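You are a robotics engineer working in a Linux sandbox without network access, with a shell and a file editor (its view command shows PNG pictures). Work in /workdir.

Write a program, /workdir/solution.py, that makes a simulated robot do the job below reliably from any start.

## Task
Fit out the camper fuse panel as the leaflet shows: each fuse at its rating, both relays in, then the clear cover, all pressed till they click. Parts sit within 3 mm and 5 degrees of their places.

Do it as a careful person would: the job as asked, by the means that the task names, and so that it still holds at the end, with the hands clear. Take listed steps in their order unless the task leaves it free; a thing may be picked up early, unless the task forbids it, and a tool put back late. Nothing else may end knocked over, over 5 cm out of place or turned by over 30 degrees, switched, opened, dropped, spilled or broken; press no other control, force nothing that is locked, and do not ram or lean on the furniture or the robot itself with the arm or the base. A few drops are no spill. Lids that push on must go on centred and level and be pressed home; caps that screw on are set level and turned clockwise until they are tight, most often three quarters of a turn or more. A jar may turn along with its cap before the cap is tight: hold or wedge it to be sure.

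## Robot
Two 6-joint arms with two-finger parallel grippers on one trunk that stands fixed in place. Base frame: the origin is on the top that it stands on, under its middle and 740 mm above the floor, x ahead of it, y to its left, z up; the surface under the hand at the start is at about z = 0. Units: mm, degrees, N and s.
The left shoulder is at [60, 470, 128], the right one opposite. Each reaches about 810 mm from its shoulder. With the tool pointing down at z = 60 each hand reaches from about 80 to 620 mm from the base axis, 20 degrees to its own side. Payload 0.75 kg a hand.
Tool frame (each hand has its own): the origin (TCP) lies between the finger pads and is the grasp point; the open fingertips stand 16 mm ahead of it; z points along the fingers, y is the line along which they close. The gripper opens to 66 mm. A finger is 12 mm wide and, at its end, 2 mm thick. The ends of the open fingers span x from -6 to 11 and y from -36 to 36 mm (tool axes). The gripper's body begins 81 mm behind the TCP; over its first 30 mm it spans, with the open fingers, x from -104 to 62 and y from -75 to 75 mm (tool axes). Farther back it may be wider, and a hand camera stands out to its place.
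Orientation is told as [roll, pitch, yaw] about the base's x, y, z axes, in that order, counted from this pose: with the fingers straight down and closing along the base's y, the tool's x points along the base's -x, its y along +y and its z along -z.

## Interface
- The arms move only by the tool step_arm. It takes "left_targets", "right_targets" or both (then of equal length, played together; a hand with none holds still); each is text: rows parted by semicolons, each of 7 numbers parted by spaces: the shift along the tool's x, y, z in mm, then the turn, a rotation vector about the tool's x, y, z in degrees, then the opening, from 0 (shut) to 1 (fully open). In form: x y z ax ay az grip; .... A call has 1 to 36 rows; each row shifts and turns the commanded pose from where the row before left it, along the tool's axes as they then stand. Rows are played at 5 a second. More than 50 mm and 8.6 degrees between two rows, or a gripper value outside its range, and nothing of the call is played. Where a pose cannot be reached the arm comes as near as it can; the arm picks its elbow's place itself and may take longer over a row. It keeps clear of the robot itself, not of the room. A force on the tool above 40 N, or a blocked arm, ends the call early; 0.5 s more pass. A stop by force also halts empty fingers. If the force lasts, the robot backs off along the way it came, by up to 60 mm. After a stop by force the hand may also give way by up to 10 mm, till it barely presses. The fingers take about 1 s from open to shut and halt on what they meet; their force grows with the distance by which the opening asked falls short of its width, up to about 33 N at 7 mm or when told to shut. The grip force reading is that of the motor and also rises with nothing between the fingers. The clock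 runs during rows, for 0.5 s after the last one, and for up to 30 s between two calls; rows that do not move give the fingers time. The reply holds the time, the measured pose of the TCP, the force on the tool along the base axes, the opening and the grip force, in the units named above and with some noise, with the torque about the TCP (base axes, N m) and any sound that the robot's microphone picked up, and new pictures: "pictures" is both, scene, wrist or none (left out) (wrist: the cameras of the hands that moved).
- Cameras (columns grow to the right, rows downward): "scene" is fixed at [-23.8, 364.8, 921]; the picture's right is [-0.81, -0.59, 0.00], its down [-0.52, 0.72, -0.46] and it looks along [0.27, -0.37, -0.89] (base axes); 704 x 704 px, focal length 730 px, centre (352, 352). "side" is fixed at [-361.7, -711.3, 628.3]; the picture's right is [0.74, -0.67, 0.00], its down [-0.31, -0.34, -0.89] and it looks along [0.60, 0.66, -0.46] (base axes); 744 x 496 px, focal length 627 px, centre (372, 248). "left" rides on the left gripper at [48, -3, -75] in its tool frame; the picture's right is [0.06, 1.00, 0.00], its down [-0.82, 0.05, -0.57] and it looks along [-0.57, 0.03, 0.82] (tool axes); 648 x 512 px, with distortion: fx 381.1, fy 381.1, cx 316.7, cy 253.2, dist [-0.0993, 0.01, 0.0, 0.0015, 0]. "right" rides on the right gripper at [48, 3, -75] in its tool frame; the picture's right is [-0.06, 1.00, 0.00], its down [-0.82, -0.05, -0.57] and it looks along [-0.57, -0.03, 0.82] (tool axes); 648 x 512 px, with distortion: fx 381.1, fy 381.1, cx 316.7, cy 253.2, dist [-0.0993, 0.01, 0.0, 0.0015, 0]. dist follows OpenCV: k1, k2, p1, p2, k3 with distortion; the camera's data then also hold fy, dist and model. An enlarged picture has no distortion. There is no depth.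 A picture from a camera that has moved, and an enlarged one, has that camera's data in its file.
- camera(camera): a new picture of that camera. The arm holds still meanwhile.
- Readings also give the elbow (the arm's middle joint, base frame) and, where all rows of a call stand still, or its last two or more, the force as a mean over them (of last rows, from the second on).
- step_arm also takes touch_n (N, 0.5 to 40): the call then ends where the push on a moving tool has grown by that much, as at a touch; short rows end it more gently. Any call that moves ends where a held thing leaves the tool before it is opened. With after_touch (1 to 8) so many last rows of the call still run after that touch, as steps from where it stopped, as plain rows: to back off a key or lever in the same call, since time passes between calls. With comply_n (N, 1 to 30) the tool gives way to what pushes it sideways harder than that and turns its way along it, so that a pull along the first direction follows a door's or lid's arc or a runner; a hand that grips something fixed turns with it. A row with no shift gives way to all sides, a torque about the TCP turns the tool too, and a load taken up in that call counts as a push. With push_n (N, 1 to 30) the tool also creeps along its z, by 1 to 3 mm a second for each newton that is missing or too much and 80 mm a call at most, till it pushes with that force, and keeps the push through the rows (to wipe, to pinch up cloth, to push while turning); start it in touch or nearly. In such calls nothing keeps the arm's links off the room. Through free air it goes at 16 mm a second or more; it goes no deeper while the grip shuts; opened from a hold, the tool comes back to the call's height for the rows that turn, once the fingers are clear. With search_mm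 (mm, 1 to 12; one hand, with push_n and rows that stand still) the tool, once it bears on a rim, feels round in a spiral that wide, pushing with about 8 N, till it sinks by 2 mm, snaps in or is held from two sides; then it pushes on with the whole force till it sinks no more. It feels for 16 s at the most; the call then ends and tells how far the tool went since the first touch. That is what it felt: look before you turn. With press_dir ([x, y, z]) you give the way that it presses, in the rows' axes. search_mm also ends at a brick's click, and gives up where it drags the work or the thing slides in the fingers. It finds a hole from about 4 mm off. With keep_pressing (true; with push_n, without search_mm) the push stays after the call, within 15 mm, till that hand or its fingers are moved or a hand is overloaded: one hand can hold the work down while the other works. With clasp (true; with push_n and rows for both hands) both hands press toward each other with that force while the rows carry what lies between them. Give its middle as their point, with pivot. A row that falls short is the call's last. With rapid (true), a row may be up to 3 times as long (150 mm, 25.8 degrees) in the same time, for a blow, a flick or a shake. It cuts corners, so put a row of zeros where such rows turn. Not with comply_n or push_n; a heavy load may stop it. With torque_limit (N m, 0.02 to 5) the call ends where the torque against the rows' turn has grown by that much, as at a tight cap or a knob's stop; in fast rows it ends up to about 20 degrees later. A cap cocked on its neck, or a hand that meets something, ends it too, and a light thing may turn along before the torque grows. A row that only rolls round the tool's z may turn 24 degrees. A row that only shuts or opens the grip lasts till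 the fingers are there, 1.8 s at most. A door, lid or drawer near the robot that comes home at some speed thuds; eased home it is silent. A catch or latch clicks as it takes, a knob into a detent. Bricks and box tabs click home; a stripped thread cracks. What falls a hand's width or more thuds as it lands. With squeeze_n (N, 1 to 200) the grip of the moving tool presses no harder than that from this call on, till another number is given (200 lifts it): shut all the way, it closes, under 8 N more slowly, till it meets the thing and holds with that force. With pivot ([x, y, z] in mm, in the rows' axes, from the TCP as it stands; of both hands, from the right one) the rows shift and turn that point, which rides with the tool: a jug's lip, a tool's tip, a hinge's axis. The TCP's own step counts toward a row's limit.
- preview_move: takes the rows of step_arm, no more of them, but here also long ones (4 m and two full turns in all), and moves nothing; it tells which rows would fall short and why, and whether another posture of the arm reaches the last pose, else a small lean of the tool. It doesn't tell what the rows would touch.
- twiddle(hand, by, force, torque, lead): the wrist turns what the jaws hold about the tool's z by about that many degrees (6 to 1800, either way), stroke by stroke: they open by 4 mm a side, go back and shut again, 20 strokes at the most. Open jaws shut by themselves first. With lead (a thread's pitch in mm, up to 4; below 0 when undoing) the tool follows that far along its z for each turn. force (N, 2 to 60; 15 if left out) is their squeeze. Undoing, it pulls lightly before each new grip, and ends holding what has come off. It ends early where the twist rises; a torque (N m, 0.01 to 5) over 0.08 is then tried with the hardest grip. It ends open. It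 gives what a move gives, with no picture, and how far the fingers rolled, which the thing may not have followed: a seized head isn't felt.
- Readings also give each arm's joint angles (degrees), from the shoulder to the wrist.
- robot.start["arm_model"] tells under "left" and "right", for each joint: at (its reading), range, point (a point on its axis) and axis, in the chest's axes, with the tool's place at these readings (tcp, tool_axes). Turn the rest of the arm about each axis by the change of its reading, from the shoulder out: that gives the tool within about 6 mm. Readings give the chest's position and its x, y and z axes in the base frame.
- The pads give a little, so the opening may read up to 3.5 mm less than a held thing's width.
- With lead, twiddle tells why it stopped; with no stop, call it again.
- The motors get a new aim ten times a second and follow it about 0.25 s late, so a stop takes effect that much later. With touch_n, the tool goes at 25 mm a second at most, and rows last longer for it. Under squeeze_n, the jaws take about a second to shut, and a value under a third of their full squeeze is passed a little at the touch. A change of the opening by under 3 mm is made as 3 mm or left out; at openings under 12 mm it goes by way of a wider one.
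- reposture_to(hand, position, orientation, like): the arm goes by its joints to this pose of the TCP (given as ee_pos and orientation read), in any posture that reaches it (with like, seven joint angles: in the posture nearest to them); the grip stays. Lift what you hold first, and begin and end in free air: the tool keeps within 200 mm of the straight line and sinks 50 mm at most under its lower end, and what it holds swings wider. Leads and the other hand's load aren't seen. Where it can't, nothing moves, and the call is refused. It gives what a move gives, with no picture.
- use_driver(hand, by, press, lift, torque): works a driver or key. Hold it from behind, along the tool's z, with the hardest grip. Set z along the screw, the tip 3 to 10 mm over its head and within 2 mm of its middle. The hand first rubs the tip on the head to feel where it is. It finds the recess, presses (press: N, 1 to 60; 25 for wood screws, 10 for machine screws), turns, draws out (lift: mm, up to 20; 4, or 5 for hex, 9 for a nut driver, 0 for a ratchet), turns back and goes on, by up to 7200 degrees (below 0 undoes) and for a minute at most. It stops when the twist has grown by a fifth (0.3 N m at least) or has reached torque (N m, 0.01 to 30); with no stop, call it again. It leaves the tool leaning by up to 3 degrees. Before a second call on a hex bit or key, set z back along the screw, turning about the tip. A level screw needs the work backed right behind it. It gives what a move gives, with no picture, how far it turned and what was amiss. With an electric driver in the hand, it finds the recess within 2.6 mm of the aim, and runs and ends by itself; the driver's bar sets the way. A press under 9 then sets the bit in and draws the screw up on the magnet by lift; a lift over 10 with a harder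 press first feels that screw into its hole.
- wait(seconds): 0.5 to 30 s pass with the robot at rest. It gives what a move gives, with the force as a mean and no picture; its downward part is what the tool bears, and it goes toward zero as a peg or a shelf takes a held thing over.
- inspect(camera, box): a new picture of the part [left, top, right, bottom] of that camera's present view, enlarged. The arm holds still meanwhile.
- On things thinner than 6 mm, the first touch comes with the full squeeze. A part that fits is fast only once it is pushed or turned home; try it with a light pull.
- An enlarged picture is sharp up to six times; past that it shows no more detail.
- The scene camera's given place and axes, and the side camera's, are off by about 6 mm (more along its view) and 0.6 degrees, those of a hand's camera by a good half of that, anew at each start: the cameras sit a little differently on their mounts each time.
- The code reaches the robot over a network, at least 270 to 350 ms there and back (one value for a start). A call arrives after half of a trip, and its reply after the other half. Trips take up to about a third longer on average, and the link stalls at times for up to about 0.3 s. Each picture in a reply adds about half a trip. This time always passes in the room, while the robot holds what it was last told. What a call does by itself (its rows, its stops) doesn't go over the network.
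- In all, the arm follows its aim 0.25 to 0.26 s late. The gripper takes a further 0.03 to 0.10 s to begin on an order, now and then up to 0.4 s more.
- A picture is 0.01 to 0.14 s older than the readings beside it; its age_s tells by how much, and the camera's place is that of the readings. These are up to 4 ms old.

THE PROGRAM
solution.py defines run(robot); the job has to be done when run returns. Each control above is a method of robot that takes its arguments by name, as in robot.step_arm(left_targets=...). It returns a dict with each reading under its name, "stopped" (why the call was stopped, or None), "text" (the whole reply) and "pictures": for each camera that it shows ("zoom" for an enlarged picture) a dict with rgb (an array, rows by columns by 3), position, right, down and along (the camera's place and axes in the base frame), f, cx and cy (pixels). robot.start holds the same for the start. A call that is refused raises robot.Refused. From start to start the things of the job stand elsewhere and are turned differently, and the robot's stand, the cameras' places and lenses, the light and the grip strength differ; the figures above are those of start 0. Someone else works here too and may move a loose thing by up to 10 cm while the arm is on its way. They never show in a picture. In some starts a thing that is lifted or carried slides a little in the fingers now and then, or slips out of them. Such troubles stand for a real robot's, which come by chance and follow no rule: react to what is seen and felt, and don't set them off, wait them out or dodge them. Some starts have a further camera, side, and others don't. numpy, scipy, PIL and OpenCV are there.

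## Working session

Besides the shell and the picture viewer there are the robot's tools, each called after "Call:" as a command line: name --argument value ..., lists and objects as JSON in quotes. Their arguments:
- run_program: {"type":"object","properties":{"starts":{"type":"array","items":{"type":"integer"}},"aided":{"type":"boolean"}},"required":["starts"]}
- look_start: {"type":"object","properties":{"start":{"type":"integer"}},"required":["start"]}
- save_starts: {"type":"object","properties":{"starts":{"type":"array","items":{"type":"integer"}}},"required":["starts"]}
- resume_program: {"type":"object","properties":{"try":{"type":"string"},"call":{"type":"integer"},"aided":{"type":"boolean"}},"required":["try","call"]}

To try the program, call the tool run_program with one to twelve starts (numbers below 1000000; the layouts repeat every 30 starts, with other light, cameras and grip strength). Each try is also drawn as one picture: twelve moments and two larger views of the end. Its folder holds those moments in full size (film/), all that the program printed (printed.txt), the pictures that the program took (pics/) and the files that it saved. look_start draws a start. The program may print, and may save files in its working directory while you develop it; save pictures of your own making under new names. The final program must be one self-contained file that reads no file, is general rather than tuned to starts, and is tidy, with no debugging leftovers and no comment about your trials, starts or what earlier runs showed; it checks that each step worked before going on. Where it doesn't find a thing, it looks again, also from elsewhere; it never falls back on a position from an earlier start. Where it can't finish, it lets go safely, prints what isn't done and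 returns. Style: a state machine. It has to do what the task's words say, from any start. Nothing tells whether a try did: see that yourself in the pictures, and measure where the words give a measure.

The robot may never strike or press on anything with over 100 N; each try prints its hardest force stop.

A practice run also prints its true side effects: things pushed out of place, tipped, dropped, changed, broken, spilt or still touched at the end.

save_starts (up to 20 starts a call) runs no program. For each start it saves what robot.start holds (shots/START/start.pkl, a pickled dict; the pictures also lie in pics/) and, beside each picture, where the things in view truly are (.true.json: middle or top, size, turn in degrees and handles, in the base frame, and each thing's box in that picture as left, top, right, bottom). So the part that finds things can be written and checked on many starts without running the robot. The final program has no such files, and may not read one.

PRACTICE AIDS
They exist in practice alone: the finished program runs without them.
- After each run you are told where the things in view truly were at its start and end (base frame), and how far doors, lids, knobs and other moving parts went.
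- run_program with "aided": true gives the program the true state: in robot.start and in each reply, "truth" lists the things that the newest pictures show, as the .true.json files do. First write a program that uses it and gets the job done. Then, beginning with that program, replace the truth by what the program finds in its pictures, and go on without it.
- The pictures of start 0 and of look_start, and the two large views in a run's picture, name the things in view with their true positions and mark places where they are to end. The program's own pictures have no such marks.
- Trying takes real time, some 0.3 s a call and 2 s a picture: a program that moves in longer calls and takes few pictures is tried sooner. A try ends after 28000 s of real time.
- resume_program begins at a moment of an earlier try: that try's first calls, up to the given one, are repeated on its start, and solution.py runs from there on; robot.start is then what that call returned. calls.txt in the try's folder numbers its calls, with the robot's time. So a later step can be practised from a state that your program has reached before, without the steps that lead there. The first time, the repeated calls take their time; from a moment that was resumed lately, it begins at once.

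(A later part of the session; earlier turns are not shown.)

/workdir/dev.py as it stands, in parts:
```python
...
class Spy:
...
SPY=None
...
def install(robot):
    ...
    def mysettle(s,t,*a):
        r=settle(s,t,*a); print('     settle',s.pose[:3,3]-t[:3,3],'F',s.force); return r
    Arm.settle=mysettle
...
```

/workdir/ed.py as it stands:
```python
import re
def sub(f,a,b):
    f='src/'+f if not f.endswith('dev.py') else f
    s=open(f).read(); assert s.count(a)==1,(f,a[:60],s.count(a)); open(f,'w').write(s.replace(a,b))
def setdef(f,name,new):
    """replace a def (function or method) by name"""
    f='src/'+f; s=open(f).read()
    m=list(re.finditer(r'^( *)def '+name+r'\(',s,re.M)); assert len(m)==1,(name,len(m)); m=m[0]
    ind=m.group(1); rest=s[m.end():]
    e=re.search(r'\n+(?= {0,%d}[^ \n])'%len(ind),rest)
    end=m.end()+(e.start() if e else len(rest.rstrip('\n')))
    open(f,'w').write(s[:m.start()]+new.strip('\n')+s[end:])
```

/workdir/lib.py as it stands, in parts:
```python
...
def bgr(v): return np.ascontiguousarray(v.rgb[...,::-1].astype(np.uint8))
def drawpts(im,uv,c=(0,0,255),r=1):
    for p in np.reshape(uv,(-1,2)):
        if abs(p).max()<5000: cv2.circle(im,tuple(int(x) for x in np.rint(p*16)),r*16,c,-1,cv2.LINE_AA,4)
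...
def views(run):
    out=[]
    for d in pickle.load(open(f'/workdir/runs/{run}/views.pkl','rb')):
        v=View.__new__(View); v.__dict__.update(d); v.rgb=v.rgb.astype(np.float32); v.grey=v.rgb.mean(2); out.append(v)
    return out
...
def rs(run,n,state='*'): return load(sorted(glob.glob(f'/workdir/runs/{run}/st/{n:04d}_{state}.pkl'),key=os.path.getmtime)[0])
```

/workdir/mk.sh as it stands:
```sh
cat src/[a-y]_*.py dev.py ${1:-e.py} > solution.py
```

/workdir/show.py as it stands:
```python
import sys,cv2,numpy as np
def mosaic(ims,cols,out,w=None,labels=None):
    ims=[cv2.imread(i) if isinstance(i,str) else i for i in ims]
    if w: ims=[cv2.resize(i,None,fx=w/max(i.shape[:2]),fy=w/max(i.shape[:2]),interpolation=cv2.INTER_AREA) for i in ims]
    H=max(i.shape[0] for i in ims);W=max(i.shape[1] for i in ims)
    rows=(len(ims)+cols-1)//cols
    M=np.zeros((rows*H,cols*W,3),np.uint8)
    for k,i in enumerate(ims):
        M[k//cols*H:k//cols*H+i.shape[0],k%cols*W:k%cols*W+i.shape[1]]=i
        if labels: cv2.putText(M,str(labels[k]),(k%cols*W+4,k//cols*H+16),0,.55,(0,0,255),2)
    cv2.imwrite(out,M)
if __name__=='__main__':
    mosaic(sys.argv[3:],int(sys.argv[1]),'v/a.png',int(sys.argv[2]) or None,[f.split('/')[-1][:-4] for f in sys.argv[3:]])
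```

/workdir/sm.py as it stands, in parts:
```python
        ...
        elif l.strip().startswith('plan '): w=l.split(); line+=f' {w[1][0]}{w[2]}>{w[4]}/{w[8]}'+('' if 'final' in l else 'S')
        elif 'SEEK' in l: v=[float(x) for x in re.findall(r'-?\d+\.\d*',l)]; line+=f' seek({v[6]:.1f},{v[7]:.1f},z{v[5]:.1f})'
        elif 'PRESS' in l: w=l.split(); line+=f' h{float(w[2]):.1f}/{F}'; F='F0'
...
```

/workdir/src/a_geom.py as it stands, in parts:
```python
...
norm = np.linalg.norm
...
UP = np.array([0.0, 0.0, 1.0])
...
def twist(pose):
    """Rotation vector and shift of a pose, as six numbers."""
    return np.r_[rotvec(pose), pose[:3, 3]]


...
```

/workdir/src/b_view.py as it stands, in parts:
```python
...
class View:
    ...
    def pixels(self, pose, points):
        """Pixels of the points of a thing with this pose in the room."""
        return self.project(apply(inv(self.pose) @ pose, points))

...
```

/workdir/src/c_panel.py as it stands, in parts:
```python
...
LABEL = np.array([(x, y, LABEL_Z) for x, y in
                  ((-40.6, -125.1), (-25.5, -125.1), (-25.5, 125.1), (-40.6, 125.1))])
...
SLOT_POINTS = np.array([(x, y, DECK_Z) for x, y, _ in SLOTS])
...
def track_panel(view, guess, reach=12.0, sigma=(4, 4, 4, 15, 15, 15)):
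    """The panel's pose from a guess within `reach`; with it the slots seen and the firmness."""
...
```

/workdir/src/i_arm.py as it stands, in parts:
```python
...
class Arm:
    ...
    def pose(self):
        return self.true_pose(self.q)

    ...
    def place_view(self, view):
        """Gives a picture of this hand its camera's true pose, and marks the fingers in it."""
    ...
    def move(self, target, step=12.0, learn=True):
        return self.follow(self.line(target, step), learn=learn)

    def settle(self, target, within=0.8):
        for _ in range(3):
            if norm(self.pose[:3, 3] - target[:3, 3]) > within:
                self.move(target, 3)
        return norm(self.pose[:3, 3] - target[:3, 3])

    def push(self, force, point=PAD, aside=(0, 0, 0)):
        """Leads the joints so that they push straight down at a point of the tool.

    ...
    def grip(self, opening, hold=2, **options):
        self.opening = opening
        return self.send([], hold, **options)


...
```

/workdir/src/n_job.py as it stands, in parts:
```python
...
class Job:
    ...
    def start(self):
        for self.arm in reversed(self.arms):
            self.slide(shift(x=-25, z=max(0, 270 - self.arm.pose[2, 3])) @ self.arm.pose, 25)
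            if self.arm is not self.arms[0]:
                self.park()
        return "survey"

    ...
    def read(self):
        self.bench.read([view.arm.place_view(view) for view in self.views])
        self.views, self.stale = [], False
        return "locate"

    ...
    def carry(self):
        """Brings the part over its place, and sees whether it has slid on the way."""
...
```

```bash
cd /workdir; cat > /tmp/e1.py <<'EOF'
from ed import *
setdef('i_arm.py','settle','''
    def settle(self, target, within=0.8):
        """Makes up for what a move fell short by; gives the distance that is left."""
        for _ in range(3):
            if norm((self.pose - target)[:3, 3]) < within or self.move(target, 3)["stopped"]:
                break
        return norm((self.pose - target)[:3, 3])
''')
sub('dev.py',"r=settle(s,t,*a); print('     settle',s.pose[:3,3]-t[:3,3],'F',s.force); return r","n=SPY.n; d=s.pose[:3,3]-t[:3,3]; r=settle(s,t,*a)\n        if not a or SPY.n>n: print('     settle' if not a else '     SHORT',d,s.pose[:3,3]-t[:3,3],'F',s.force)\n        return r")
s=open('sm.py').read().replace("        elif 'SEEK' in l:","        elif 'SHORT' in l: line+=' short'\n        elif '####' in l: line+=' '+l.strip()\n        elif 'SEEK' in l:"); open('sm.py','w').write(s)
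EOF
python /tmp/e1.py; cat > e_drop.py <<'EOF'
def run(robot):
    spy=Spy(robot); install(spy); job=Job(spy)
    rng=np.random.default_rng(int(abs(robot.start['left_ee_pos'][0]*10+robot.start['right_ee_pos'][1]*1000)))
    todo={p.name:rng.uniform(0.05,0.95) for p in job.bench.parts if rng.random()<0.6}
    follow=Arm.follow; carry=Job.carry; flag=[None]
    def mycarry(s):
        flag[0]=todo.pop(s.part.name,None)
        try: return carry(s)
        finally: flag[0]=None
    def myfollow(s,path,hold=1,learn=True):
        if flag[0] is not None and len(path)>3:
            k=max(1,int(len(path)*flag[0])); flag[0]=None
            follow(s,path[:k],0); print('#### DROP',s.pose[:3,3].round())
            s.grip(min(66,s.width+8),3); s.opening=0; path=path[k:]
            return follow(s,path,hold+3,learn)
        return follow(s,path,hold,learn)
    Job.carry=mycarry; Arm.follow=myfollow
    def finish(s,old=Job.finish):
        if s.part is None: return old(s)
        print('#### GAVE UP',s.part.name)
        if s.grip: old(s)
        s.part.fitted=True; s.part.pose=s.bench.panel@s.part.seat
        return 'next_part'
    Job.finish=finish
    job.run()
EOF
sh mk.sh e_drop.py; python -c "import solution"
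```

```text
(no output)
```

Call:
run_program --starts '[13,17,18,19,20,21]' --aided true

```text
start 13: the program ran to its end; ended at 2063 s after 937 calls; force stops 2, the hardest at 50 N; side effects: none; picture: runs/040_start13/film.png
truly, at the start (base frame, mm): blue blade fuse middle [317.0, 240.0, 24.0], turned -98.0 degrees; yellow blade fuse middle [312.0, 200.0, 24.0], turned -98.0 degrees; orange blade fuse middle [301.0, 121.0, 24.0], turned -98.0 degrees; green blade fuse middle [296.0, 81.0, 24.0], turned -98.0 degrees; red blade fuse middle [291.0, 41.0, 24.0], turned -98.0 degrees; cube relay middle [141.0, -96.0, 14.0], turned -89.0 degrees; cube relay middle [256.0, -237.0, 14.0], turned -28.0 degrees; clear fuse cover middle [492.0, -367.0, 20.0], turned -19.0 degrees; purple blade fuse middle [307.0, 160.0, 24.0], turned -98.0 degrees; fuse holder middle [304.0, 140.0, 10.0], turned -98.0 degrees; relay holder middle [275.0, -125.0, 10.0], turned -90.0 degrees; leaflet middle [602.0, 63.0, 133.0], turned -99.0 degrees
truly, at the end (base frame, mm):

start 17: the program ran to its end; ended at 2589 s after 1166 calls; force stops 6, the hardest at 44 N; side effects: none; picture: runs/040_start17/film.png
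truly, at the start (base frame, mm): blue blade fuse middle [224.0, 287.0, 24.0], turned -79.0 degrees; yellow blade fuse middle [231.0, 248.0, 24.0], turned -79.0 degrees; orange blade fuse middle [247.0, 169.0, 24.0], turned -79.0 degrees; green blade fuse middle [255.0, 130.0, 24.0], turned -79.0 degrees; red blade fuse middle [263.0, 91.0, 24.0], turned -79.0 degrees; cube relay middle [241.0, 24.0, 14.0], turned 99.0 degrees; cube relay middle [333.0, -198.0, 14.0], turned -125.0 degrees; clear fuse cover middle [357.0, -319.0, 20.0], turned 163.0 degrees; purple blade fuse middle [239.0, 209.0, 24.0], turned -79.0 degrees; relay holder middle [275.0, -75.0, 10.0], turned -90.0 degrees; fuse holder middle [243.0, 189.0, 10.0], turned -79.0 degrees; leaflet middle [609.0, 56.0, 133.0], turned -103.0 degrees
truly, at the end (base frame, mm): blue blade fuse middle [400.0, 10.0, 35.0], turned -90.0 degrees; yellow blade fuse middle [377.0, 334.0, 4.0], turned -131.0 degrees; orange blade fuse middle [400.0, -21.0, 34.0], turned -90.0 degrees; green blade fuse middle [400.0, 103.0, 34.0], turned 90.0 degrees; red blade fuse middle [400.0, 72.0, 35.0], turned 90.0 degrees; cube relay middle [400.0, -60.0, 37.0], turned -90.0 degrees; cube relay middle [400.0, -100.0, 37.0], turned -91.0 degrees; clear fuse cover middle [400.0, 0.0, 42.0], turned -90.0 degrees; purple blade fuse middle [239.0, 207.0, 24.0], turned -79.0 degrees; fuse holder middle [242.0, 188.0, 10.0], turned -79.0 degrees; safety goggles middle [670.0, -500.0, 37.0], turned -76.0 degrees

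start 18: the program ran to its end; ended at 2293 s after 969 calls; force stops 0; side effects: none; picture: runs/040_start18/film.png
truly, at the start (base frame, mm): blue blade fuse middle [264.0, 228.0, 24.0], turned -84.0 degrees; yellow blade fuse middle [268.0, 189.0, 24.0], turned -84.0 degrees; orange blade fuse middle [277.0, 109.0, 24.0], turned -84.0 degrees; green blade fuse middle [282.0, 69.0, 24.0], turned -84.0 degrees; red blade fuse middle [286.0, 30.0, 24.0], turned -84.0 degrees; cube relay middle [197.0, -77.0, 14.0], turned 137.0 degrees; cube relay middle [301.0, -70.0, 14.0], turned -82.0 degrees; clear fuse cover middle [284.0, -422.0, 20.0], turned -93.0 degrees; purple blade fuse middle [273.0, 149.0, 24.0], turned -84.0 degrees; fuse holder middle [275.0, 129.0, 10.0], turned -84.0 degrees; relay holder middle [275.0, -175.0, 10.0], turned -90.0 degrees; leaflet middle [632.0, 60.0, 133.0], turned -77.0 degrees
truly, at the end (base frame, mm): blue blade fuse middle [500.0, -54.0, 4.0], turned 146.0 degrees; yellow blade fuse middle [176.0, -8.0, 4.0], turned 62.0 degrees; orange blade fuse middle [400.0, -121.0, 35.0], turned -90.0 degrees; green blade fuse middle [400.0, 3.0, 35.0], turned 90.0 degrees; red blade fuse middle [400.0, -28.0, 34.0], turned -90.0 degrees; cube relay middle [400.0, -160.0, 37.0], turned -91.0 degrees; cube relay middle [400.0, -200.0, 37.0], turned -91.0 degrees; clear fuse cover middle [300.0, -38.0, 44.0], turned -60.0 degrees; relay holder middle [274.0, -175.0, 10.0], turned -89.0 degrees; purple blade fuse middle [272.0, 151.0, 24.0], turned -84.0 degrees; fuse holder middle [274.0, 132.0, 10.0], turned -84.0 degrees; safety goggles middle [670.0, -600.0, 37.0], turned -76.0 degrees

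start 19: the program ran to its end; ended at 1115 s after 535 calls; force stops 0; side effects: none; picture: runs/040_start19/film.png
truly, at the start (base frame, mm): blue blade fuse middle [256.0, 218.0, 24.0], turned -101.0 degrees; yellow blade fuse middle [249.0, 178.0, 24.0], turned -101.0 degrees; orange blade fuse middle [234.0, 100.0, 24.0], turned -101.0 degrees; green blade fuse middle [227.0, 61.0, 24.0], turned -101.0 degrees; red blade fuse middle [219.0, 21.0, 24.0], turned -101.0 degrees; cube relay middle [124.0, -85.0, 14.0], turned -136.0 degrees; cube relay middle [320.0, -233.0, 14.0], turned -82.0 degrees; clear fuse cover middle [435.0, -378.0, 20.0], turned 164.0 degrees; purple blade fuse middle [242.0, 139.0, 24.0], turned -101.0 degrees; fuse holder middle [238.0, 120.0, 10.0], turned -101.0 degrees; relay holder middle [225.0, -125.0, 10.0], turned -90.0 degrees; leaflet middle [541.0, -37.0, 133.0], turned -86.0 degrees
truly, at the end (base frame, mm): blue blade fuse middle [350.0, -40.0, 35.0], turned -90.0 degrees; yellow blade fuse middle [350.0, -9.0, 34.0], turned 90.0 degrees; orange blade fuse middle [288.0, -154.0, 4.0], turned -82.0 degrees; green blade fuse middle [350.0, 53.0, 34.0], turned -90.0 degrees; red blade fuse middle [350.0, 22.0, 34.0], turned -90.0 degrees; cube relay middle [350.0, -110.0, 37.0], turned -89.0 degrees; cube relay middle [350.0, -150.0, 37.0], turned -90.0 degrees; clear fuse cover middle [350.0, -50.0, 42.0], turned 90.0 degrees; safety goggles middle [620.0, -550.0, 37.0], turned -76.0 degrees; purple blade fuse middle [239.0, 140.0, 24.0], turned -101.0 degrees; padlock middle [640.0, 470.0, 8.0], turned -50.0 degrees; relay holder middle [226.0, -125.0, 10.0], turned -90.0 degrees

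start 20: the program ran to its end; ended at 2376 s after 998 calls; force stops 1, the hardest at 40 N; side effects: none; picture: runs/040_start20/film.png
truly, at the start (base frame, mm): blue blade fuse middle [133.0, 170.0, 24.0], turned -73.0 degrees; yellow blade fuse middle [144.0, 132.0, 24.0], turned -73.0 degrees; orange blade fuse middle [168.0, 56.0, 24.0], turned -73.0 degrees; green blade fuse middle [180.0, 17.0, 24.0], turned -73.0 degrees; red blade fuse middle [192.0, -21.0, 24.0], turned -73.0 degrees; cube relay middle [192.0, -157.0, 14.0], turned 124.0 degrees; cube relay middle [293.0, -206.0, 14.0], turned -29.0 degrees; clear fuse cover middle [387.0, -332.0, 20.0], turned 148.0 degrees; relay holder middle [275.0, -75.0, 10.0], turned -90.0 degrees; purple blade fuse middle [156.0, 94.0, 24.0], turned -73.0 degrees; leaflet middle [570.0, 11.0, 133.0], turned -94.0 degrees; fuse holder middle [162.0, 75.0, 10.0], turned -73.0 degrees
truly, at the end (base frame, mm): blue blade fuse middle [400.0, 10.0, 34.0], turned -90.0 degrees; yellow blade fuse middle [400.0, 41.0, 34.0], turned -90.0 degrees; orange blade fuse middle [341.0, -16.0, 4.0], turned -90.0 degrees; green blade fuse middle [198.0, 9.0, 24.0], turned -176.0 degrees; red blade fuse middle [400.0, 72.0, 34.0], turned 90.0 degrees; cube relay middle [400.0, -100.0, 37.0], turned -90.0 degrees; cube relay middle [400.0, -60.0, 37.0], turned -91.0 degrees; clear fuse cover middle [418.0, 184.0, 30.0], turned -53.0 degrees; safety goggles middle [670.0, -500.0, 37.0], turned -76.0 degrees

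start 21: the program ran to its end; ended at 2674 s after 1133 calls; force stops 18, the hardest at 42 N; side effects: none; picture: runs/040_start21/film.png
truly, at the start (base frame, mm): blue blade fuse middle [250.0, 223.0, 24.0], turned -78.0 degrees; yellow blade fuse middle [258.0, 184.0, 24.0], turned -78.0 degrees; orange blade fuse middle [275.0, 106.0, 24.0], turned -78.0 degrees; green blade fuse middle [283.0, 67.0, 24.0], turned -78.0 degrees; red blade fuse middle [291.0, 28.0, 24.0], turned -78.0 degrees; cube relay middle [188.0, -147.0, 14.0], turned 45.0 degrees; cube relay middle [215.0, -219.0, 14.0], turned -87.0 degrees; clear fuse cover middle [454.0, -341.0, 20.0], turned 150.0 degrees; relay holder middle [275.0, -125.0, 10.0], turned -90.0 degrees; purple blade fuse middle [266.0, 145.0, 24.0], turned -78.0 degrees; fuse holder middle [271.0, 125.0, 10.0], turned -78.0 degrees; leaflet middle [642.0, -20.0, 133.0], turned -83.0 degrees
truly, at the end (base frame, mm): blue blade fuse middle [247.0, 232.0, 24.0], turned -82.0 degrees; yellow blade fuse middle [451.0, 62.0, 10.0], turned -89.0 degrees; orange blade fuse middle [523.0, -19.0, 4.0], turned -68.0 degrees; green blade fuse middle [454.0, 90.0, 4.0], turned -100.0 degrees; red blade fuse middle [319.0, 72.0, 4.0], turned -125.0 degrees; cube relay middle [400.0, -110.0, 37.0], turned -91.0 degrees; cube relay middle [400.0, -150.0, 37.0], turned -90.0 degrees; clear fuse cover middle [400.0, -50.0, 42.0], turned 90.0 degrees; purple blade fuse middle [258.0, 153.0, 24.0], turned -82.0 degrees; safety goggles middle [670.0, -550.0, 37.0], turned -76.0 degrees; fuse holder middle [259.0, 134.0, 10.0], turned -82.0 degrees; relay holder middle [275.0, -125.0, 10.0], turned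 -90.0 degrees
```

```bash
cd /workdir; python sm.py 040 | sed -e 's/<<EXC Dropped[^>]*>>/DROPPED/g' -e "s/<<EXC Halted \['\([a-z_]*\)[^>]*>>/HALT:\1/g"
```

```text
== 040_start13
30 A fuse t=0: STA0 SUR3 CAL22 LOC39 q.88 l0>0/0.0 PIC41 #### DROP [347.  57.  79.] DROPPED REC55 SUR56 LOC75 q.63 FIN77 #### GAVE UP 30 A fuse
50 A fuse t=181: LOC77 q.84 r-10>-10/0.5 PIC79 #### DROP [388.  18.  87.] DROPPED REC93 SUR94 LOC113 q.62 r35>35/5.7S PIC115 short SET130 LOC140 q.69 r-35>55/2.7 PIC142 PUT151 slip(30d,7mm) SET153 STOP HALT:set_down REC154 PUT156 slip(25d,5mm) SET159 short LOC174 STOP short HALT:locate REC178 SUR179 short short short LOC202 q.89 l0>0/4.0S PIC204 SET217 LOC228 q.68 l45>-45/2.5 PIC230 slip(2d,4mm) slip(8d,3mm) PUT238 slip(7d,2mm) SET240 LOC252 q.73 l45>-45/2.5 PIC254 slip(2d,4mm) INS269 t/o seek(-0.5,-0.1,z5.3) PRE284 snap h-0.8/F28
20 A fuse t=652: LOC304 q.94 l-10>-10/0.2 PIC306 #### DROP [307. 187. 107.] DROPPED REC322 SUR323 short LOC343 q.88 l0>0/4.0S PIC346 SET357 LOC368 q.76 l45>-45/2.5 PIC370 INS383 slip(6d,1mm) seek(-0.8,-0.1,z6.9) PRE396 snap h-0.4/F26
60 A fuse t=893: LOC415 q.83 l20>20/0.6 PIC417 #### DROP [395. -42. 108.] short DROPPED REC432 SUR433 short LOC453 short q.50 LOC456 short q.37 LOC462 short q.00 SUR465 short short short LOC487 q.40 LOC489 short q.00 LOC496 q.00 SUR498 short short short short LOC523 q.41 LOC525 short q.00 SUR532 short short short short short LOC557 q.40 LOC559 q.00 LOC561 short q.00 LOC568 short q.00 SUR572 short short short short short LOC597 q.40 FIN599 #### GAVE UP 60 A fuse
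40 A fuse t=1331: LOC599 q.79 l28>28/1.1 PIC601 slip(4d,1mm) INS611 seek(0.7,-0.1,z7.3) short PRE623 short snap h0.0/F25
first relay t=1419: LOC642 q.67 r-35>55/2.7 PIC644 slip(15d,3mm) PUT658 SET661 LOC669 q.73 r45>-45/2.5 PIC671 short INS687 seek(-0.7,3.5,z8.8) seek(0.5,-0.2,z8.2) PRE719 snap h1.0/F27
second relay t=1622: LOC739 q.77 r45>-45/2.5 PIC741 INS755 seek(0.5,-0.4,z7.3) PRE768 snap h-0.1/F27
cover t=1713: LOC788 q.91 r0>0/0.0 PIC790 q.98 slip(1d,3mm) LOST #### DROP [ 490. -365.  102.] DROPPED REC804 SUR805 LOC824 q.53 SUR827 LOC846 q.49 r0>0/0.0 PIC849 q.34 !again LOC851 q.50 r0>0/0.0 PIC853 q.41 r0>0/0.0 PIC855 q.26 !again LOC857 q.48 r0>0/0.0 PIC859 q.64 r0>0/0.0 PIC861 q.47 r-20>-20/0.5 PIC864 q.50 r0>0/0.0 PIC866 q.25 !again LOC868 q.17 SUR870 LOC889 q.27 SUR892 LOC911 q.37 SUR914 LOC933 q.25 FIN936 #### GAVE UP cover
 t=2058: FIN936
== 040_start17
30 A fuse t=0: STA0 SUR3 CAL22 LOC39 q.75 l0>0/0.0 PIC41 slip(0d,4mm) INS56 seek(1.8,-0.0,z4.8) PRE71 snap h-0.5/F25
50 A fuse t=198: LOC89 q.90 l0>0/0.0 PIC91 INS104 t/o seek(1.1,0.0,z5.1) PRE118 snap h-0.5/F26
20 A fuse t=298: LOC136 q.91 l0>0/0.0 PIC138 #### DROP [264. 209. 127.] DROPPED REC149 SUR150 LOC169 q.68 SUR172 LOC191 q.70 l0>0/0.0 PIC194 INS207 t/o seek(4.6,-5.1,z-1.3) t/o seek(2.7,-4.7,z-0.7) PRE231 STOP h2.1/F34 PRE257 STOP h2.1/F33 PRE280 STOP h2.3/F30 LOC298 q.56 l0>0/0.0 PIC300 LOC310 short q.63 l0>0/0.0 PIC313 STOP LOC321 q.57 l10>10/0.9 PIC323 !again LOC326 short q.58 l0>0/0.8 PIC329 short STOP LOC339 q.53 l0>0/4.8 PIC341 l0>0/4.8 PIC344 !again LOC346 q.58 l0>0/0.0 PIC348 LOC358 q.60 l0>0/0.0 PIC360 short LOC369 q.60 l0>0/0.0 PIC371 !again LOC374 q.64 l0>0/0.0 PIC376 LOC387 q.61 l0>0/0.0 PIC389 STOP LOC398 short q.60 FIN401 #### GAVE UP 20 A fuse
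60 A fuse t=881: LOC401 q.00 SUR403 short LOC424 q.49 LOC427 q.00 LOC431 q.00 SUR433 LOC453 q.44 LOC455 q.00 SUR458 LOC477 q.42 LOC479 short q.00 SUR484 LOC503 q.75 l-41>55/7.7 PIC505 !again LOC508 q.50 l10>10/0.1 PIC510 #### DROP [396.  12. 113.] DROPPED REC525 SUR526 LOC545 short q.91 r-35>55/2.7 PIC549 short short INS567 seek(1.4,1.1,z6.7) short PRE593 short h1.6/F34 PRE614 snap h-0.5/F27
40 A fuse t=1381: LOC629 q.90 l20>20/0.9 PIC631 #### DROP [308.  71. 104.] DROPPED REC647 SUR648 LOC667 q.75 l0>0/12.1S PIC669 SET685 LOC695 q.79 r-35>55/3.1 PIC697 LOC708 q.69 r55>-35/3.3 PIC710 LOC720 short q.75 r-35>55/3.5 PIC724 short INS741 t/o seek(1.6,1.7,z4.0) PRE763 short snap h-0.6/F25
first relay t=1740: LOC777 q.85 r0>0/4.2S PIC779 #### DROP [239.  23.  68.] DROPPED REC790 SUR791 LOC810 q.77 l0>0/4.6S PIC812 SET825 LOC836 q.79 r55>-35/3.1 PIC838 slip(8d,4mm) slip(4d,3mm) INS854 t/o seek(0.8,0.7,z5.5) PRE868 snap h0.4/F25 short
second relay t=1960: LOC882 q.88 r0>0/4.0S PIC884 #### DROP [ 377. -233.   50.] DROPPED REC898 SUR899 LOC918 q.82 r0>0/4.0S PIC921 SET934 LOC945 q.78 r45>-45/2.5 PIC947 INS958 seek(1.1,0.1,z7.2) PRE972 snap h0.1/F25
cover t=2170: LOC990 q.91 r-10>-10/0.2 PIC992 q.99 #### DROP [364. -52. 153.] DROPPED REC1008 SUR1009 LOC1028 q.85 l-10>-10/0.1 PIC1030 q.79 slip(3d,10mm) INS1043 t/o slip(1d,4mm) seek(-6.5,-3.5,z33.3) t/o seek(3.5,-2.3,z33.3) t/o seek(4.9,-0.4,z33.0) PUT1069 short slip(3d,4mm) SET1074 LOC1080 q.77 l-10>-10/0.1 PIC1082 q.87 LOST HALT:mycarry REC1094 SUR1095 short LOC1115 q.80 l-10>-10/0.7 PIC1117 q.98 LOC1127 q.90 l20>20/0.5 PIC1129 q.87 INS1142 snap seek(1.2,2.5,z-1.1) PRE1153 h-1.2/F22
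 t=2582: FIN1165
== 040_start18
30 A fuse t=0: STA0 SUR3 CAL22 LOC39 q.75 l-10>-10/0.1 PIC41 INS52 seek(-0.1,0.6,z5.6) PRE65 snap h0.6/F26
50 A fuse t=192: LOC81 q.89 l20>20/0.5 PIC83 INS95 slip(6d,2mm) seek(-0.4,0.1,z8.1) PRE109 snap h-0.3/F28
20 A fuse t=275: LOC126 q.93 l28>28/1.0 PIC128 #### DROP [392. -49. 146.] DROPPED REC144 SUR145 LOC164 q.89 l0>0/4.6S PIC166 slip(6d,1mm) SET180 LOC191 q.53 SUR193 LOC213 q.81 l45>-45/2.9 PIC215 !again LOC219 q.60 l45>-45/3.3 PIC221 !again LOC223 q.00 SUR225 LOC245 q.76 l35>-55/3.1 PIC247 !held LOC258 q.43 SUR260 LOC280 q.77 l35>-55/3.9 PIC282 LOC293 q.68 l0>0/4.0S PIC295 SET308 LOC319 q.67 l45>-45/2.5 PIC321 !again LOC323 q.48 r0>0/0.4 PIC325 LOST LOC338 q.75 l45>-45/3.7 PIC340 !again LOC344 q.48 r0>0/0.4 PIC346 FIN357 #### GAVE UP 20 A fuse
60 A fuse t=820: LOC357 q.72 l35>35/1.5 PIC360 #### DROP [393. -88. 150.] DROPPED REC374 SUR375 LOC394 q.72 SUR396 short LOC416 q.71 FIN418 #### GAVE UP 60 A fuse
40 A fuse t=967: LOC418 q.91 r20>20/1.1 PIC420 LOC430 q.79 l-45>45/20.8S PIC432 slip(5d,1mm) #### DROP [365. 117.  65.] DROPPED REC447 SUR448 LOC468 q.75 l0>0/4.4S PIC470 slip(4d,6mm) SET485 LOC498 q.70 r45>-45/3.3 PIC500 short INS518 seek(-0.3,-0.8,z6.4) PRE532 snap h0.1/F25
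first relay t=1261: LOC547 q.71 r0>0/4.2S PIC549 #### DROP [195. -80.  58.] DROPPED REC563 SUR564 LOC583 q.74 r0>0/4.6S PIC585 SET598 LOC610 q.83 r55>-35/2.7 PIC612 INS626 seek(-0.6,-1.0,z5.3) PRE640 snap h-0.3/F25
second relay t=1489: LOC656 q.77 r0>0/4.2S PIC658 #### DROP [276. -78.  58.] DROPPED REC673 SUR674 LOC693 q.80 r-35>55/3.1 PIC695 INS708 t/o seek(-0.5,0.6,z4.5) PRE724 snap h-0.0/F25
cover t=1683: LOC741 q.91 r0>0/0.0 PIC743 q.98 #### DROP [ 404. -133.  121.] DROPPED REC758 SUR759 LOC778 q.80 r-20>-20/0.9 PIC780 q.87 LOC791 q.81 r20>20/0.7 PIC793 q.77 r-20>-20/1.0 PIC795 q.85 r0>0/0.0 PIC798 q.14 !again LOC800 q.79 r-10>-10/1.2 PIC802 q.70 LOC810 q.81 r20>20/1.2 PIC812 q.78 r-20>-20/2.2 PIC814 q.87 r20>20/1.8 PIC817 q.75 r-20>-20/4.6 PIC820 q.88 r-20>-20/2.1 PIC823 q.87 INS836 t/o slip(1d,5mm) seek(-1.6,-2.1,z32.6) t/o seek(1.2,-1.2,z32.2) t/o seek(6.0,0.1,z32.2) PUT866 SET869 LOC888 q.76 r0>0/0.0 PIC890 q.72 r0>0/0.0 PIC892 q.73 r0>0/0.0 PIC895 q.81 INS911 t/o seek(0.3,-4.3,z32.8) t/o seek(3.8,5.6,z32.7) t/o seek(0.1,-9.7,z32.6) t/o slip(2d,3mm) seek(1.3,-5.7,z32.7) PUT950 SET953 short LOC966 q.86 FIN968 #### GAVE UP cover
 t=2287: FIN968
== 040_start19
30 A fuse t=0: STA0 SUR3 CAL22 LOC39 q.71 l0>0/0.0 PIC41 INS53 seek(1.5,-0.1,z5.6) PRE66 snap h0.5/F23
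50 A fuse t=170: LOC80 q.89 l0>0/0.0 PIC82 INS92 seek(0.9,-0.4,z5.3) PRE105 snap h0.4/F26
20 A fuse t=233: LOC121 q.91 l10>10/0.1 PIC123 #### DROP [249. 175.  83.] DROPPED REC137 SUR138 LOC157 q.91 l-10>-10/0.5 PIC159 INS174 slip(5d,1mm) seek(0.4,-0.6,z5.5) PRE190 snap h0.5/F25
60 A fuse t=403: LOC204 q.84 l-10>-10/0.3 PIC206 INS219 t/o seek(0.3,-0.7,z5.4) PRE233 short snap h0.6/F26
40 A fuse t=490: LOC247 q.93 l20>20/0.7 PIC249 #### DROP [324. -52. 108.] DROPPED REC264 SUR265 LOC284 q.88 SUR286 LOC305 q.76 FIN307 #### GAVE UP 40 A fuse
first relay t=619: LOC307 q.73 r45>-45/4.4S PIC309 #### DROP [ 140. -161.   93.] DROPPED REC326 SUR327 LOC346 q.79 r45>-45/3.2 PIC348 INS364 t/o seek(0.9,-0.5,z4.2) PRE379 snap h-0.1/F23
second relay t=830: LOC392 q.74 r0>0/4.0S PIC394 #### DROP [ 310. -253.   53.] DROPPED REC406 SUR407 LOC426 q.90 r0>0/4.0S PIC429 SET442 LOC453 q.81 r45>-45/2.5 PIC455 INS466 seek(0.8,-0.3,z7.5) PRE480 snap h0.2/F25
cover t=1035: LOC496 q.92 r0>0/0.0 PIC498 q.99 INS509 snap seek(0.9,1.6,z0.1) PRE520 h0.3/F22
 t=1107: FIN534
== 040_start20
30 A fuse t=0: STA0 SUR3 CAL22 LOC40 q.72 l0>0/0.0 PIC42 #### DROP [192.  21.  68.] DROPPED REC54 SUR55 LOC74 q.75 FIN76 #### GAVE UP 30 A fuse
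50 A fuse t=194: LOC76 q.87 l0>0/4.9 PIC78 #### DROP [208. -15.  98.] DROPPED REC93 SUR94 LOC113 q.74 r55>55/8.3S PIC115 !again LOC118 q.70 r0>0/8.9S PIC121 slip(9d,2mm) slip(7d,1mm) SET137 LOC150 q.72 r-35>55/2.7 PIC152 !again LOC155 q.74 r-35>55/3.5 PIC157 !again LOC159 q.75 r0>0/4.2S PIC161 SET175 LOC186 q.71 r-35>55/2.7 PIC188 INS203 seek(-0.3,1.6,z5.5) short PRE217 snap h0.2/F25
20 A fuse t=568: LOC236 q.86 l0>0/0.0 PIC238 #### DROP [154. 118. 108.] DROPPED REC253 SUR254 LOC273 q.59 l20>20/5.3S PIC275 SET290 LOC302 q.74 l35>-55/2.7 PIC304 INS317 seek(-0.2,-0.5,z4.6) PRE333 snap h-0.5/F25
60 A fuse t=819: LOC349 q.74 l10>10/0.1 PIC351 #### DROP [230.  68.  98.] DROPPED REC362 SUR363 LOC382 q.54 LOC384 q.00 SUR387 LOC407 q.82 l45>-45/2.5 PIC409 !again LOC411 q.83 l-35>55/2.7 PIC413 PUT423 SET425 LOC439 q.69 l45>-45/2.5 PIC441 INS456 slip(5d,2mm) seek(0.5,2.1,z6.8) PRE469 snap h-0.9/F25
40 A fuse t=1113: LOC484 q.93 l-10>-10/0.5 PIC486 #### DROP [310.  -8.  84.] DROPPED REC500 SUR501 LOC520 q.88 SUR522 LOC541 q.87 FIN543 #### GAVE UP 40 A fuse
first relay t=1246: LOC543 q.75 r0>0/4.6S PIC545 #### DROP [ 253. -223.   56.] DROPPED REC560 SUR561 LOC580 q.00 LOC582 q.86 r0>0/7.3S PIC585 SET595 LOC606 q.82 r45>-45/4.3S PIC608 SET622 LOC632 q.77 r0>0/0.0 PIC634 INS648 seek(-0.3,-0.2,z6.0) PRE655 snap h0.4/F26
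second relay t=1516: LOC671 q.68 r45>-45/2.5 PIC673 INS689 t/o seek(-0.4,-0.8,z6.4) PRE704 snap h0.4/F25
cover t=1631: LOC720 q.92 r-10>-10/0.1 PIC722 q.98 #### DROP [376. -31. 130.] DROPPED REC734 SUR735 LOC754 q.80 l0>0/7.8 PIC756 q.38 l0>0/5.8 PIC758 q.55 LOC768 q.64 l10>10/5.3 PIC770 q.78 slip(9d,8mm) INS781 t/o slip(1d,3mm) seek(0.3,0.2,z33.9) t/o slip(4d,6mm) seek(-3.5,-0.5,z35.2) PUT801 short slip(5d,3mm) SET806 LOC819 q.69 l-10>-10/0.1 PIC821 q.77 l10>10/0.3 PIC823 q.52 l-10>-10/0.1 PIC826 q.77 l-10>-10/0.1 PIC829 q.77 l10>10/0.3 PIC831 q.76 INS845 t/o seek(1.3,-1.0,z32.5) t/o seek(-1.9,-1.9,z32.3) short t/o seek(-1.4,-1.5,z32.6) t/o seek(0.6,1.3,z32.1) PUT880 short slip(8d,3mm) SET883 LOC890 q.72 l-10>-10/0.1 PIC892 short q.76 l20>20/4.6 PIC895 q.41 l-10>-10/0.1 PIC897 q.78 slip(5d,6mm) slip(1d,12mm) INS911 t/o seek(-0.7,-0.8,z32.5) t/o seek(5.0,-3.7,z32.4) short t/o seek(-3.0,-1.4,z32.8) short t/o seek(-0.8,-1.6,z32.8) STOP HALT:insert REC949 short INS954 t/o seek(-3.0,0.5,z34.2) short PUT965 short slip(12d,2mm) SET969 LOC979 q.74 l-10>-10/0.1 PIC981 short q.67 LOC992 q.92 l-10>-10/0.1 PIC994 q.67 FIN996 #### GAVE UP cover
 t=2364: FIN996
== 040_start21
30 A fuse t=0: STA0 SUR3 CAL22 short LOC40 q.74 l0>0/0.0 PIC42 slip(2d,3mm) INS56 t/o seek(-0.8,-0.6,z15.4) short t/o seek(-3.7,1.9,z15.8) t/o seek(0.6,1.3,z15.8) t/o seek(-5.7,1.7,z18.8) t/o seek(-1.8,4.7,z16.1) t/o seek(6.1,-2.4,z17.2) short PUT143 SET145 LOC156 q.76 l0>0/4.0S PIC158 STOP LOC166 q.73 l0>0/4.2S PIC168 !again LOC171 q.71 l0>0/4.0S PIC173 SUR176 LOC195 q.00 LOC197 q.00 SUR199 LOC218 q.82 l0>0/4.0S PIC220 FIN222 #### GAVE UP 30 A fuse
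50 A fuse t=525: LOC222 q.76 l-10>-10/0.1 PIC224 !again LOC227 q.79 l-10>-10/0.1 PIC229 #### DROP [373.  27.  81.] DROPPED REC241 SUR242 LOC261 q.78 l-9>-10/0.5 PIC263 !again LOC267 q.93 SUR269 LOC289 q.62 r20>20/0.5 PIC291 !again LOC293 short q.57 l-10>-10/0.5 PIC296 l10>10/0.2 PIC299 LOC309 q.67 l0>0/4.0S PIC311 !again LOC314 q.83 FIN316 #### GAVE UP 50 A fuse
20 A fuse t=747: LOC316 q.65 SUR318 LOC338 q.91 l20>20/0.9 PIC340 !again LOC344 q.76 l20>20/0.5 PIC346 !again LOC349 q.82 l20>20/0.5 PIC351 SUR353 LOC372 q.91 l-10>-10/6.3 PIC374 slip(2d,6mm) #### DROP [398.   9. 123.] DROPPED REC388 SUR389 LOC408 q.83 FIN410 #### GAVE UP 20 A fuse
60 A fuse t=976: LOC410 q.66 l-45>45/7.3 PIC413 !again LOC416 q.38 SUR418 LOC437 q.65 l45>-45/7.3 PIC440 !again LOC442 q.53 SUR444 LOC463 q.70 l-45>45/8.1 PIC466 !again LOC469 q.74 l49>-45/8.4 PIC471 !again LOC474 q.56 l45>-45/8.1 PIC476 !again LOC478 q.34 SUR480 LOC499 q.72 l-45>45/10.5 PIC502 !again LOC505 q.78 l49>-45/10.8 PIC507 !again LOC510 q.57 l45>-45/10.5 PIC512 !again LOC514 q.38 SUR516 LOC535 q.66 l-45>45/14.5 PIC538 !again LOC541 q.37 SUR543 FIN562 #### GAVE UP 60 A fuse
40 A fuse t=1371: LOC562 short q.86 r20>20/0.5 PIC567 LOC577 short q.86 r-10>-10/0.6 PIC580 short short #### DROP [393. -67. 122.] DROPPED REC597 SUR598 short short LOC620 q.00 LOC622 q.00 SUR624 LOC643 short q.85 FIN647 #### GAVE UP 40 A fuse
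first relay t=1564: LOC647 q.80 r45>-45/2.7 PIC649 short LOC662 short q.72 r45>-45/3.6 PIC666 #### DROP [325. -99. 151.] THUD short DROPPED REC685 SUR686 short short short short short short LOC714 q.79 l0>0/5.0S PIC716 LOC725 short q.71 l0>0/6.0S PIC729 r-10>-10/0.5 PIC732 !again LOC737 short q.00 SUR740 short short short LOC763 q.67 r0>0/6.0S PIC765 short LOC778 q.51 l0>0/5.3S PIC780 short !again LOC786 q.63 r0>0/5.3S PIC788 short !again LOC794 q.60 r0>0/4.6S PIC796 short SET812 LOC821 q.69 r45>-45/2.8 PIC823 INS838 seek(0.9,-0.4,z5.2) short PRE856 short HALT:press REC860 SUR861 short short LOC882 q.83 r45>-45/2.5 PIC885 INS899 snap t/o seek(-2.5,6.5,z37.0) t/o seek(9.8,0.1,z36.9) t/o seek(0.0,-2.8,z38.0) STOP HALT:insert REC935 INS939 STOP HALT:insert REC941 INS945 STOP HALT:insert REC948 INS952 STOP HALT:insert REC954 INS958 STOP HALT:insert REC963 STOP HALT:mycarry REC966 STOP HALT:mycarry REC969 INS973 t/o seek(1.4,1.8,z37.2) STOP HALT:insert REC984 STOP HALT:mycarry REC987 STOP HALT:mycarry REC990 STOP HALT:mycarry REC993 STOP HALT:mycarry REC996 STOP HALT:mycarry REC999 STOP HALT:mycarry REC1002 STOP HALT:mycarry REC1005 STOP HALT:mycarry REC1008 STOP HALT:mycarry REC1011 FIN1012 #### GAVE UP first relay short
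second relay t=2441: LOC1023 short q.29 SUR1027 short short short LOC1049 q.78 r0>0/0.0 PIC1052 INS1065 seek(1.3,1.2,z5.0) PRE1078 snap h-0.1/F25
cover t=2598: LOC1095 q.68 r0>0/0.0 PIC1097 q.84 INS1109 snap seek(0.8,1.1,z-0.3) PRE1120 h-0.2/F22
 t=2666: FIN1132
```

```bash
cd /workdir; sed -n '1,/^\[176\]/p' runs/040_start21/log.txt | cut -c1-250
```

```text
[0] t=0 start 30 A fuse 
[3] t=8 survey 30 A fuse left
[22] t=39 calibrate 30 A fuse right
     SHORT [ -1.42  -5.9  -10.81] [-0.67 -1.7  -8.36] F [ 13.  -13.1   3.5]
     panel [  0.     0.    -0.03 401.93 -52.16   0.  ]
      left 4 [-2.21 -1.87  1.83  2.03 -0.21  0.68] [ 0.72  0.77 -0.19  4.92 -0.16  2.82] True resid [1.25 0.79 0.11 0.97 6.59 5.82]
      right 8 [ 0.65 -0.05  0.24 -2.12 -1.23  1.69] [-0.23  0.07 -0.15  2.63  0.95 -1.94] True resid [0.2  0.64 0.15 0.43 0.59 0.6 ]
[40] t=99 read 30 A fuse left
     leaflet [  6.   645.97  -7.41] holders [array([ 12. , 252.5, 137.5]), array([   0. ,  277.5, -127.5])] [('green', array([270.,  82.]), 1), ('red', array([272.,  42.]), 1), ('yellow', array([260., 182.]), 3), ('blue', array([235., 238.]), 1), ('o
[40] t=99 locate 30 A fuse left
     find_part v42 q=0.74 [288.2  96.5  30.7] up [ 0. -0.  1.] moved [18.2 14.   0.7]
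[42] t=114 plan 30 A fuse left
     plan left 0 > 0 open 43 cost 0.0 final cpu 0.1
[42] t=114 pick 30 A fuse left
     find_again v44 q=0.80 fill=0.66 [-0.   -0.    0.68  1.68  0.6   1.83]
     settle [0.76 1.01 1.15] [-0.46 -0.45 -1.22] F [-3.3  8.  -0.1]
     grip 27.5 33.0
     find_held v51 q=0.97 w=27.5 [-1.35 -1.77 -0.92  0.53  2.59 -2.07]
[52] t=131 carry 30 A fuse left
     find_held v53 q=0.95 w=27.5 [-0.03 -0.02 -0.11 -0.06  0.1  -0.23]
     find_held v56 q=0.75 w=27.5 [-0.59  0.22 -0.33  0.09  0.06 -0.24]
[56] t=144 insert 30 A fuse left
     panel here v57 None
     touch 14 [ 0.64 -0.17  3.64] F [ 11.2 -13.5   7.3] rot [-0.96 -0.86  0.03]
   !! 72 step ['the left tool went : [-1.2, -0.4, 0.2]']
   !! 73 step ['stopped in row 2 (left hand): the force on the tool changed by as much as was asked; the commanded p']
     find_held v74 q=0.63 w=27.5 [ 0.17  0.87  0.53 -0.1   0.8  -0.91]
     SEEK [-2.65 -1.19  1.36 -1.06  0.   15.4 ] tip [-0.79 -0.58  2.72]
     SHORT [ -1.11   2.07 -13.25] [-1.21  1.4  -9.16] F [ 3.9 -4.7 -2.7]
     touch 10 [-0.14 -0.33  2.53] F [ 10.5 -14.7   4.3] rot [-0.9  -0.8  -0.14]
   !! 88 step ['the left tool went : [-3.3, 1.8, 0.1]']
   !! 89 step ['stopped in row 2 (left hand): the force on the tool changed by as much as was asked; the commanded p']
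     find_held v90 q=0.72 w=27.5 [ 1.71 -0.21  0.   -0.04 -0.05  0.79]
     SEEK [-0.68 -2.03 -0.28 -4.17  2.05 15.85] tip [-3.72  1.9   3.16]
     touch 13 [1.36 0.52 3.42] F [ 10.7 -13.5   4.7] rot [-0.8  -0.83  0.05]
   !! 106 step ['the left tool went : [-3.6, 1.4, 0.1]']
   !! 107 step ['stopped in row 3 (left hand): the force on the tool changed by as much as was asked; the commanded p']
     find_held v108 q=0.78 w=27.5 [ 0.89  0.67  0.64 -0.15  0.56 -0.43]
     SEEK [-1.73 -0.98  0.23  0.36  1.7  15.75] tip [0.58 1.32 3.06]
     touch 5 [ 0.06 -0.28  2.59] F [ 4.1 -7.5 16.5] rot [ 0.38  0.22 -0.02]
   !! 116 step ['the left tool went : [-2.7, 0.7, -0.2]']
   !! 117 step ['stopped in row 2 (left hand): the force on the tool changed by as much as was asked; the commanded p']
     find_held v118 q=0.75 w=27.5 [ 2.95 -0.61 -0.13  0.04  0.03  1.12]
     SEEK [ 3.15 -0.57  0.07 -5.82  0.97 18.76] tip [-5.7   1.67  6.08]
     touch 6 [ 1.5  -0.11  3.73] F [ 7.2 -8.4 13.9] rot [ 0.01 -0.2   0.09]
   !! 127 step ['the left tool went : [-3.2, 2.5, -0.1]']
   !! 128 step ['stopped in row 3 (left hand): the force on the tool changed by as much as was asked; the commanded p']
     find_held v129 q=0.80 w=27.5 [1.14 0.13 0.26 0.03 0.37 0.  ]
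     SEEK [ 0.75  0.01 -0.02 -1.8   4.49 16.12] tip [-1.8   4.66  3.42]
     touch 6 [ 0.34 -1.25  3.81] F [ 6.1 -8.6 13.8] rot [-0.45 -0.27  0.01]
   !! 138 step ['the left tool went : [5.5, 1.0, 0.0]']
   !! 139 step ['stopped in row 2 (left hand): the force on the tool changed by as much as was asked; the commanded p']
     find_held v140 q=0.82 w=27.5 [ 1.66  0.16  0.08 -0.1   0.13  0.59]
     SEEK [ 0.92 -0.68  0.77  5.92 -2.57 17.21] tip [ 6.07 -2.37  4.51]
     SHORT [-0.13  0.35 17.4 ] [ 1.06  0.47 -0.28] F [-3.1  3.3  1.7]
[143] t=352 put_aside 30 A fuse left
     find_held v145 q=0.86 w=27.5 [ 0.48  0.53  0.31 -0.13  0.27 -0.22]
[145] t=355 set_down 30 A fuse left
     touch 7 [ 0.8  -0.83  2.37] F [ 8.9 -8.2 12.5] rot [-0.6  -0.4   0.07]
       f7 [ 0.43 -0.59  2.36] [-0.3  0.3  2.9] lead [ 0.01 -0.94  0.35 -0.06 -0.14  0.1 ] rot [-0.49 -0.31  0.06]
       f2 [ 0.06 -0.24  2.34] [-2.5  2.3  1.2] lead [ 0.   -1.04  0.34 -0.01 -0.19  0.11] rot [-0.39 -0.21  0.04]
[156] t=372 locate 30 A fuse left
     find_part v158 q=0.76 [458.15  90.38   4.45] up [-0. -1.  0.] moved [ -1.85 -29.62 -18.95]
[158] t=374 plan 30 A fuse left
     plan left 0 > 0 open 43 cost 4.0 ('station', array([460.  , 109.3 ,   4.45]), array([ 0., -1.,  0.])) cpu 0.3
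[158] t=374 pick 30 A fuse left
     find_again v160 q=0.24 fill=0.67 [ 0.   -0.   -0.   -3.   -3.48  0.6 ]
   !! 164 step ['stopped in row 5 (left hand): the force on the tool passed its limit at 41 N (the readings are from ']
     settle [ 0.03  1.07 23.63] [-1.03  0.87 23.92] F [ 2.4 -3.5  2.6]
[166] t=390 locate 30 A fuse left
     find_part v168 q=0.73 [461.24  91.05   4.45] up [ 0. -1. -0.] moved [ 0.1   1.29 -3.48]
[168] t=392 plan 30 A fuse left
     plan left 0 > 0 open 43 cost 4.2 ('station', array([460.  , 109.3 ,   4.45]), array([ 0., -1.,  0.])) cpu 0.3
[168] t=392 pick 30 A fuse left
     find_again v171 q=0.00 fill=0.38 None
[171] t=405 locate 30 A fuse left
     find_part v173 q=0.71 [458.15 110.11   4.45] up [ 0. -1. -0.] moved [-3.09 19.06  0.  ]
[173] t=408 plan 30 A fuse left
     plan left 0 > 0 open 43 cost 4.0 ('station', array([460.  , 109.3 ,   4.45]), array([ 0., -1.,  0.])) cpu 0.3
[173] t=408 pick 30 A fuse left
     find_again v176 q=0.67 fill=0.44 [ 0.    0.26  0.   -1.19  6.72 16.06]
[176] t=422 plan 30 A fuse left
```

```bash
cd /workdir; cat > t46.py <<'EOF'
from lib import *
r=sys.argv[1]
job,_=rs(r,22,'calibrate'); j2,_=rs(r,int(sys.argv[2]),'read')
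extra=j2.views[len(job.views):]
for v in extra: v.arm=job.arms[v.arm.side=='right']
it=iter(extra); ims=[]; L=[]
Job.go=lambda s,t:None
def look(s):
    v=next(it); assert v.arm is s; return s.place_view(v)
Arm.look=look
sp=Job.sight_panel
def mysp(s,v,g):
    tr=[track_panel(v, guess, 18, (8, 8, 8, 30, 30, 30)) for guess in g]
    print(v.n,v.arm.side,[None if t is None else (len(t[1]),twist(t[0]).round(1).tolist()) for t in tr])
    p=sp(s,v,g)
    if p is not None:
        im=bgr(v); drawpts(im,v.pixels(p,SLOT_POINTS),r=2); drawpts(im,v.pixels(p,LABEL),(0,255,0),3); ims.append(im); L.append(f'{v.n} {v.arm.side}')
    return p
Job.sight_panel=mysp
cal=calibrate
def calibrate(arms,p):
    p=cal(arms,p); print('   cal',twist(p)[2:5],[a.offsets for a in arms]); return p
job.calibrate()
mosaic(ims[:20],5,'v/a.png',380,L)
EOF
python t46.py 040_start21 40 | cut -c1-330
```

```text
22 right [(18, [-0.3, 0.9, 1.5, 384.9, -54.1, -3.6]), (18, [-0.3, 0.9, 1.5, 384.9, -54.1, -3.6]), (18, [-0.3, 0.9, 1.5, 384.9, -54.1, -3.6])]
24 right [(18, [-0.3, 0.9, 0.4, 399.4, -54.5, -0.3]), (8, [-0.5, 0.8, 0.2, 399.5, -85.6, 0.2]), (8, [-0.4, 0.7, 0.3, 399.2, -23.6, -0.3]), None, None, None, (18, [-0.3, 0.9, 0.4, 399.4, -54.5, -0.3]), (8, [-0.5, 0.8, 0.2, 399.5, -85.6, 0.2]), (8, [-0.4, 0.7, 0.3, 399.2, -23.6, -0.3])]
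26 right [(10, [-0.1, -0.5, 0.2, 396.2, -48.4, -0.3]), (5, [-0.5, -2.6, 0.3, 397.2, -88.0, 2.1]), (4, [-0.5, -0.3, 0.2, 395.8, -8.6, -1.5]), None, None, None, None, None, None]
28 right [(12, [-0.3, -0.0, -1.4, 408.6, -54.7, 0.6])]
30 right [(17, [-0.1, -0.9, -1.1, 407.1, -55.5, -0.4])]
33 left [None, (8, [3.0, -0.5, -2.0, 402.9, -72.5, -2.2]), None, None, None, None, None, None, None]
36 left [(4, [0.8, 0.3, -0.7, 398.5, -58.9, -2.9]), (2, [-4.7, 1.2, 0.0, 399.0, -92.5, 5.1]), (6, [1.9, 0.1, -0.8, 398.9, -27.3, -3.1]), (4, [0.8, 0.3, -0.7, 398.5, -58.9, -2.9]), (2, [-4.7, 1.2, 0.0, 399.0, -92.5, 5.0]), (6, [1.9, 0.1, -0.8, 398.9, -27.3, -3.1]), None, None, None]
38 left [(6, [10.8, -0.6, -0.6, 410.9, -37.1, -15.8]), (6, [10.8, -0.6, -0.7, 410.6, -67.6, -21.6]), (6, [10.8, -0.6, -0.6, 410.9, -37.1, -15.8]), None, None, None, (6, [10.8, -0.6, -0.6, 410.9, -37.1, -15.8]), (6, [10.8, -0.6, -0.7, 410.6, -67.6, -21.6]), (6, [10.8, -0.6, -0.6, 410.9, -37.1, -15.8])]
40 left [(8, [1.6, 1.1, 0.5, 402.6, -49.8, 2.4])]
5 left [None]
7 left [None]
9 left [None]
12 right [(4, [1.3, 0.0, 0.0, 402.2, -49.7, 1.1])]
14 right [(7, [-0.2, -0.8, -0.4, 400.9, -53.8, 2.1])]
16 right [None]
18 right [(14, [-0.1, -1.9, -0.2, 402.5, -53.3, 0.1])]
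20 right [(12, [0.5, -1.8, 0.2, 402.1, -52.5, 0.4])]
22 right [(18, [0.1, -1.1, -0.1, 401.9, -52.5, 0.2])]
24 right [(18, [0.1, -0.2, -0.1, 401.9, -52.8, 0.1])]
26 right [(10, [0.0, -0.7, -0.1, 401.8, -52.6, 0.2])]
28 right [(12, [-0.1, 0.2, -0.1, 401.5, -52.7, 0.1])]
30 right [(17, [0.0, -0.7, -0.1, 401.7, -52.5, -0.1])]
33 left [(8, [-0.3, 2.1, 0.0, 399.4, -64.2, -0.8])]
36 left [(6, [-2.7, -0.2, -0.0, 401.6, -45.9, 12.0])]
38 left [(6, [0.3, 1.1, -0.2, 401.7, -54.2, -3.2])]
40 left [(8, [0.3, 1.0, -0.0, 401.8, -51.4, 1.5])]
```

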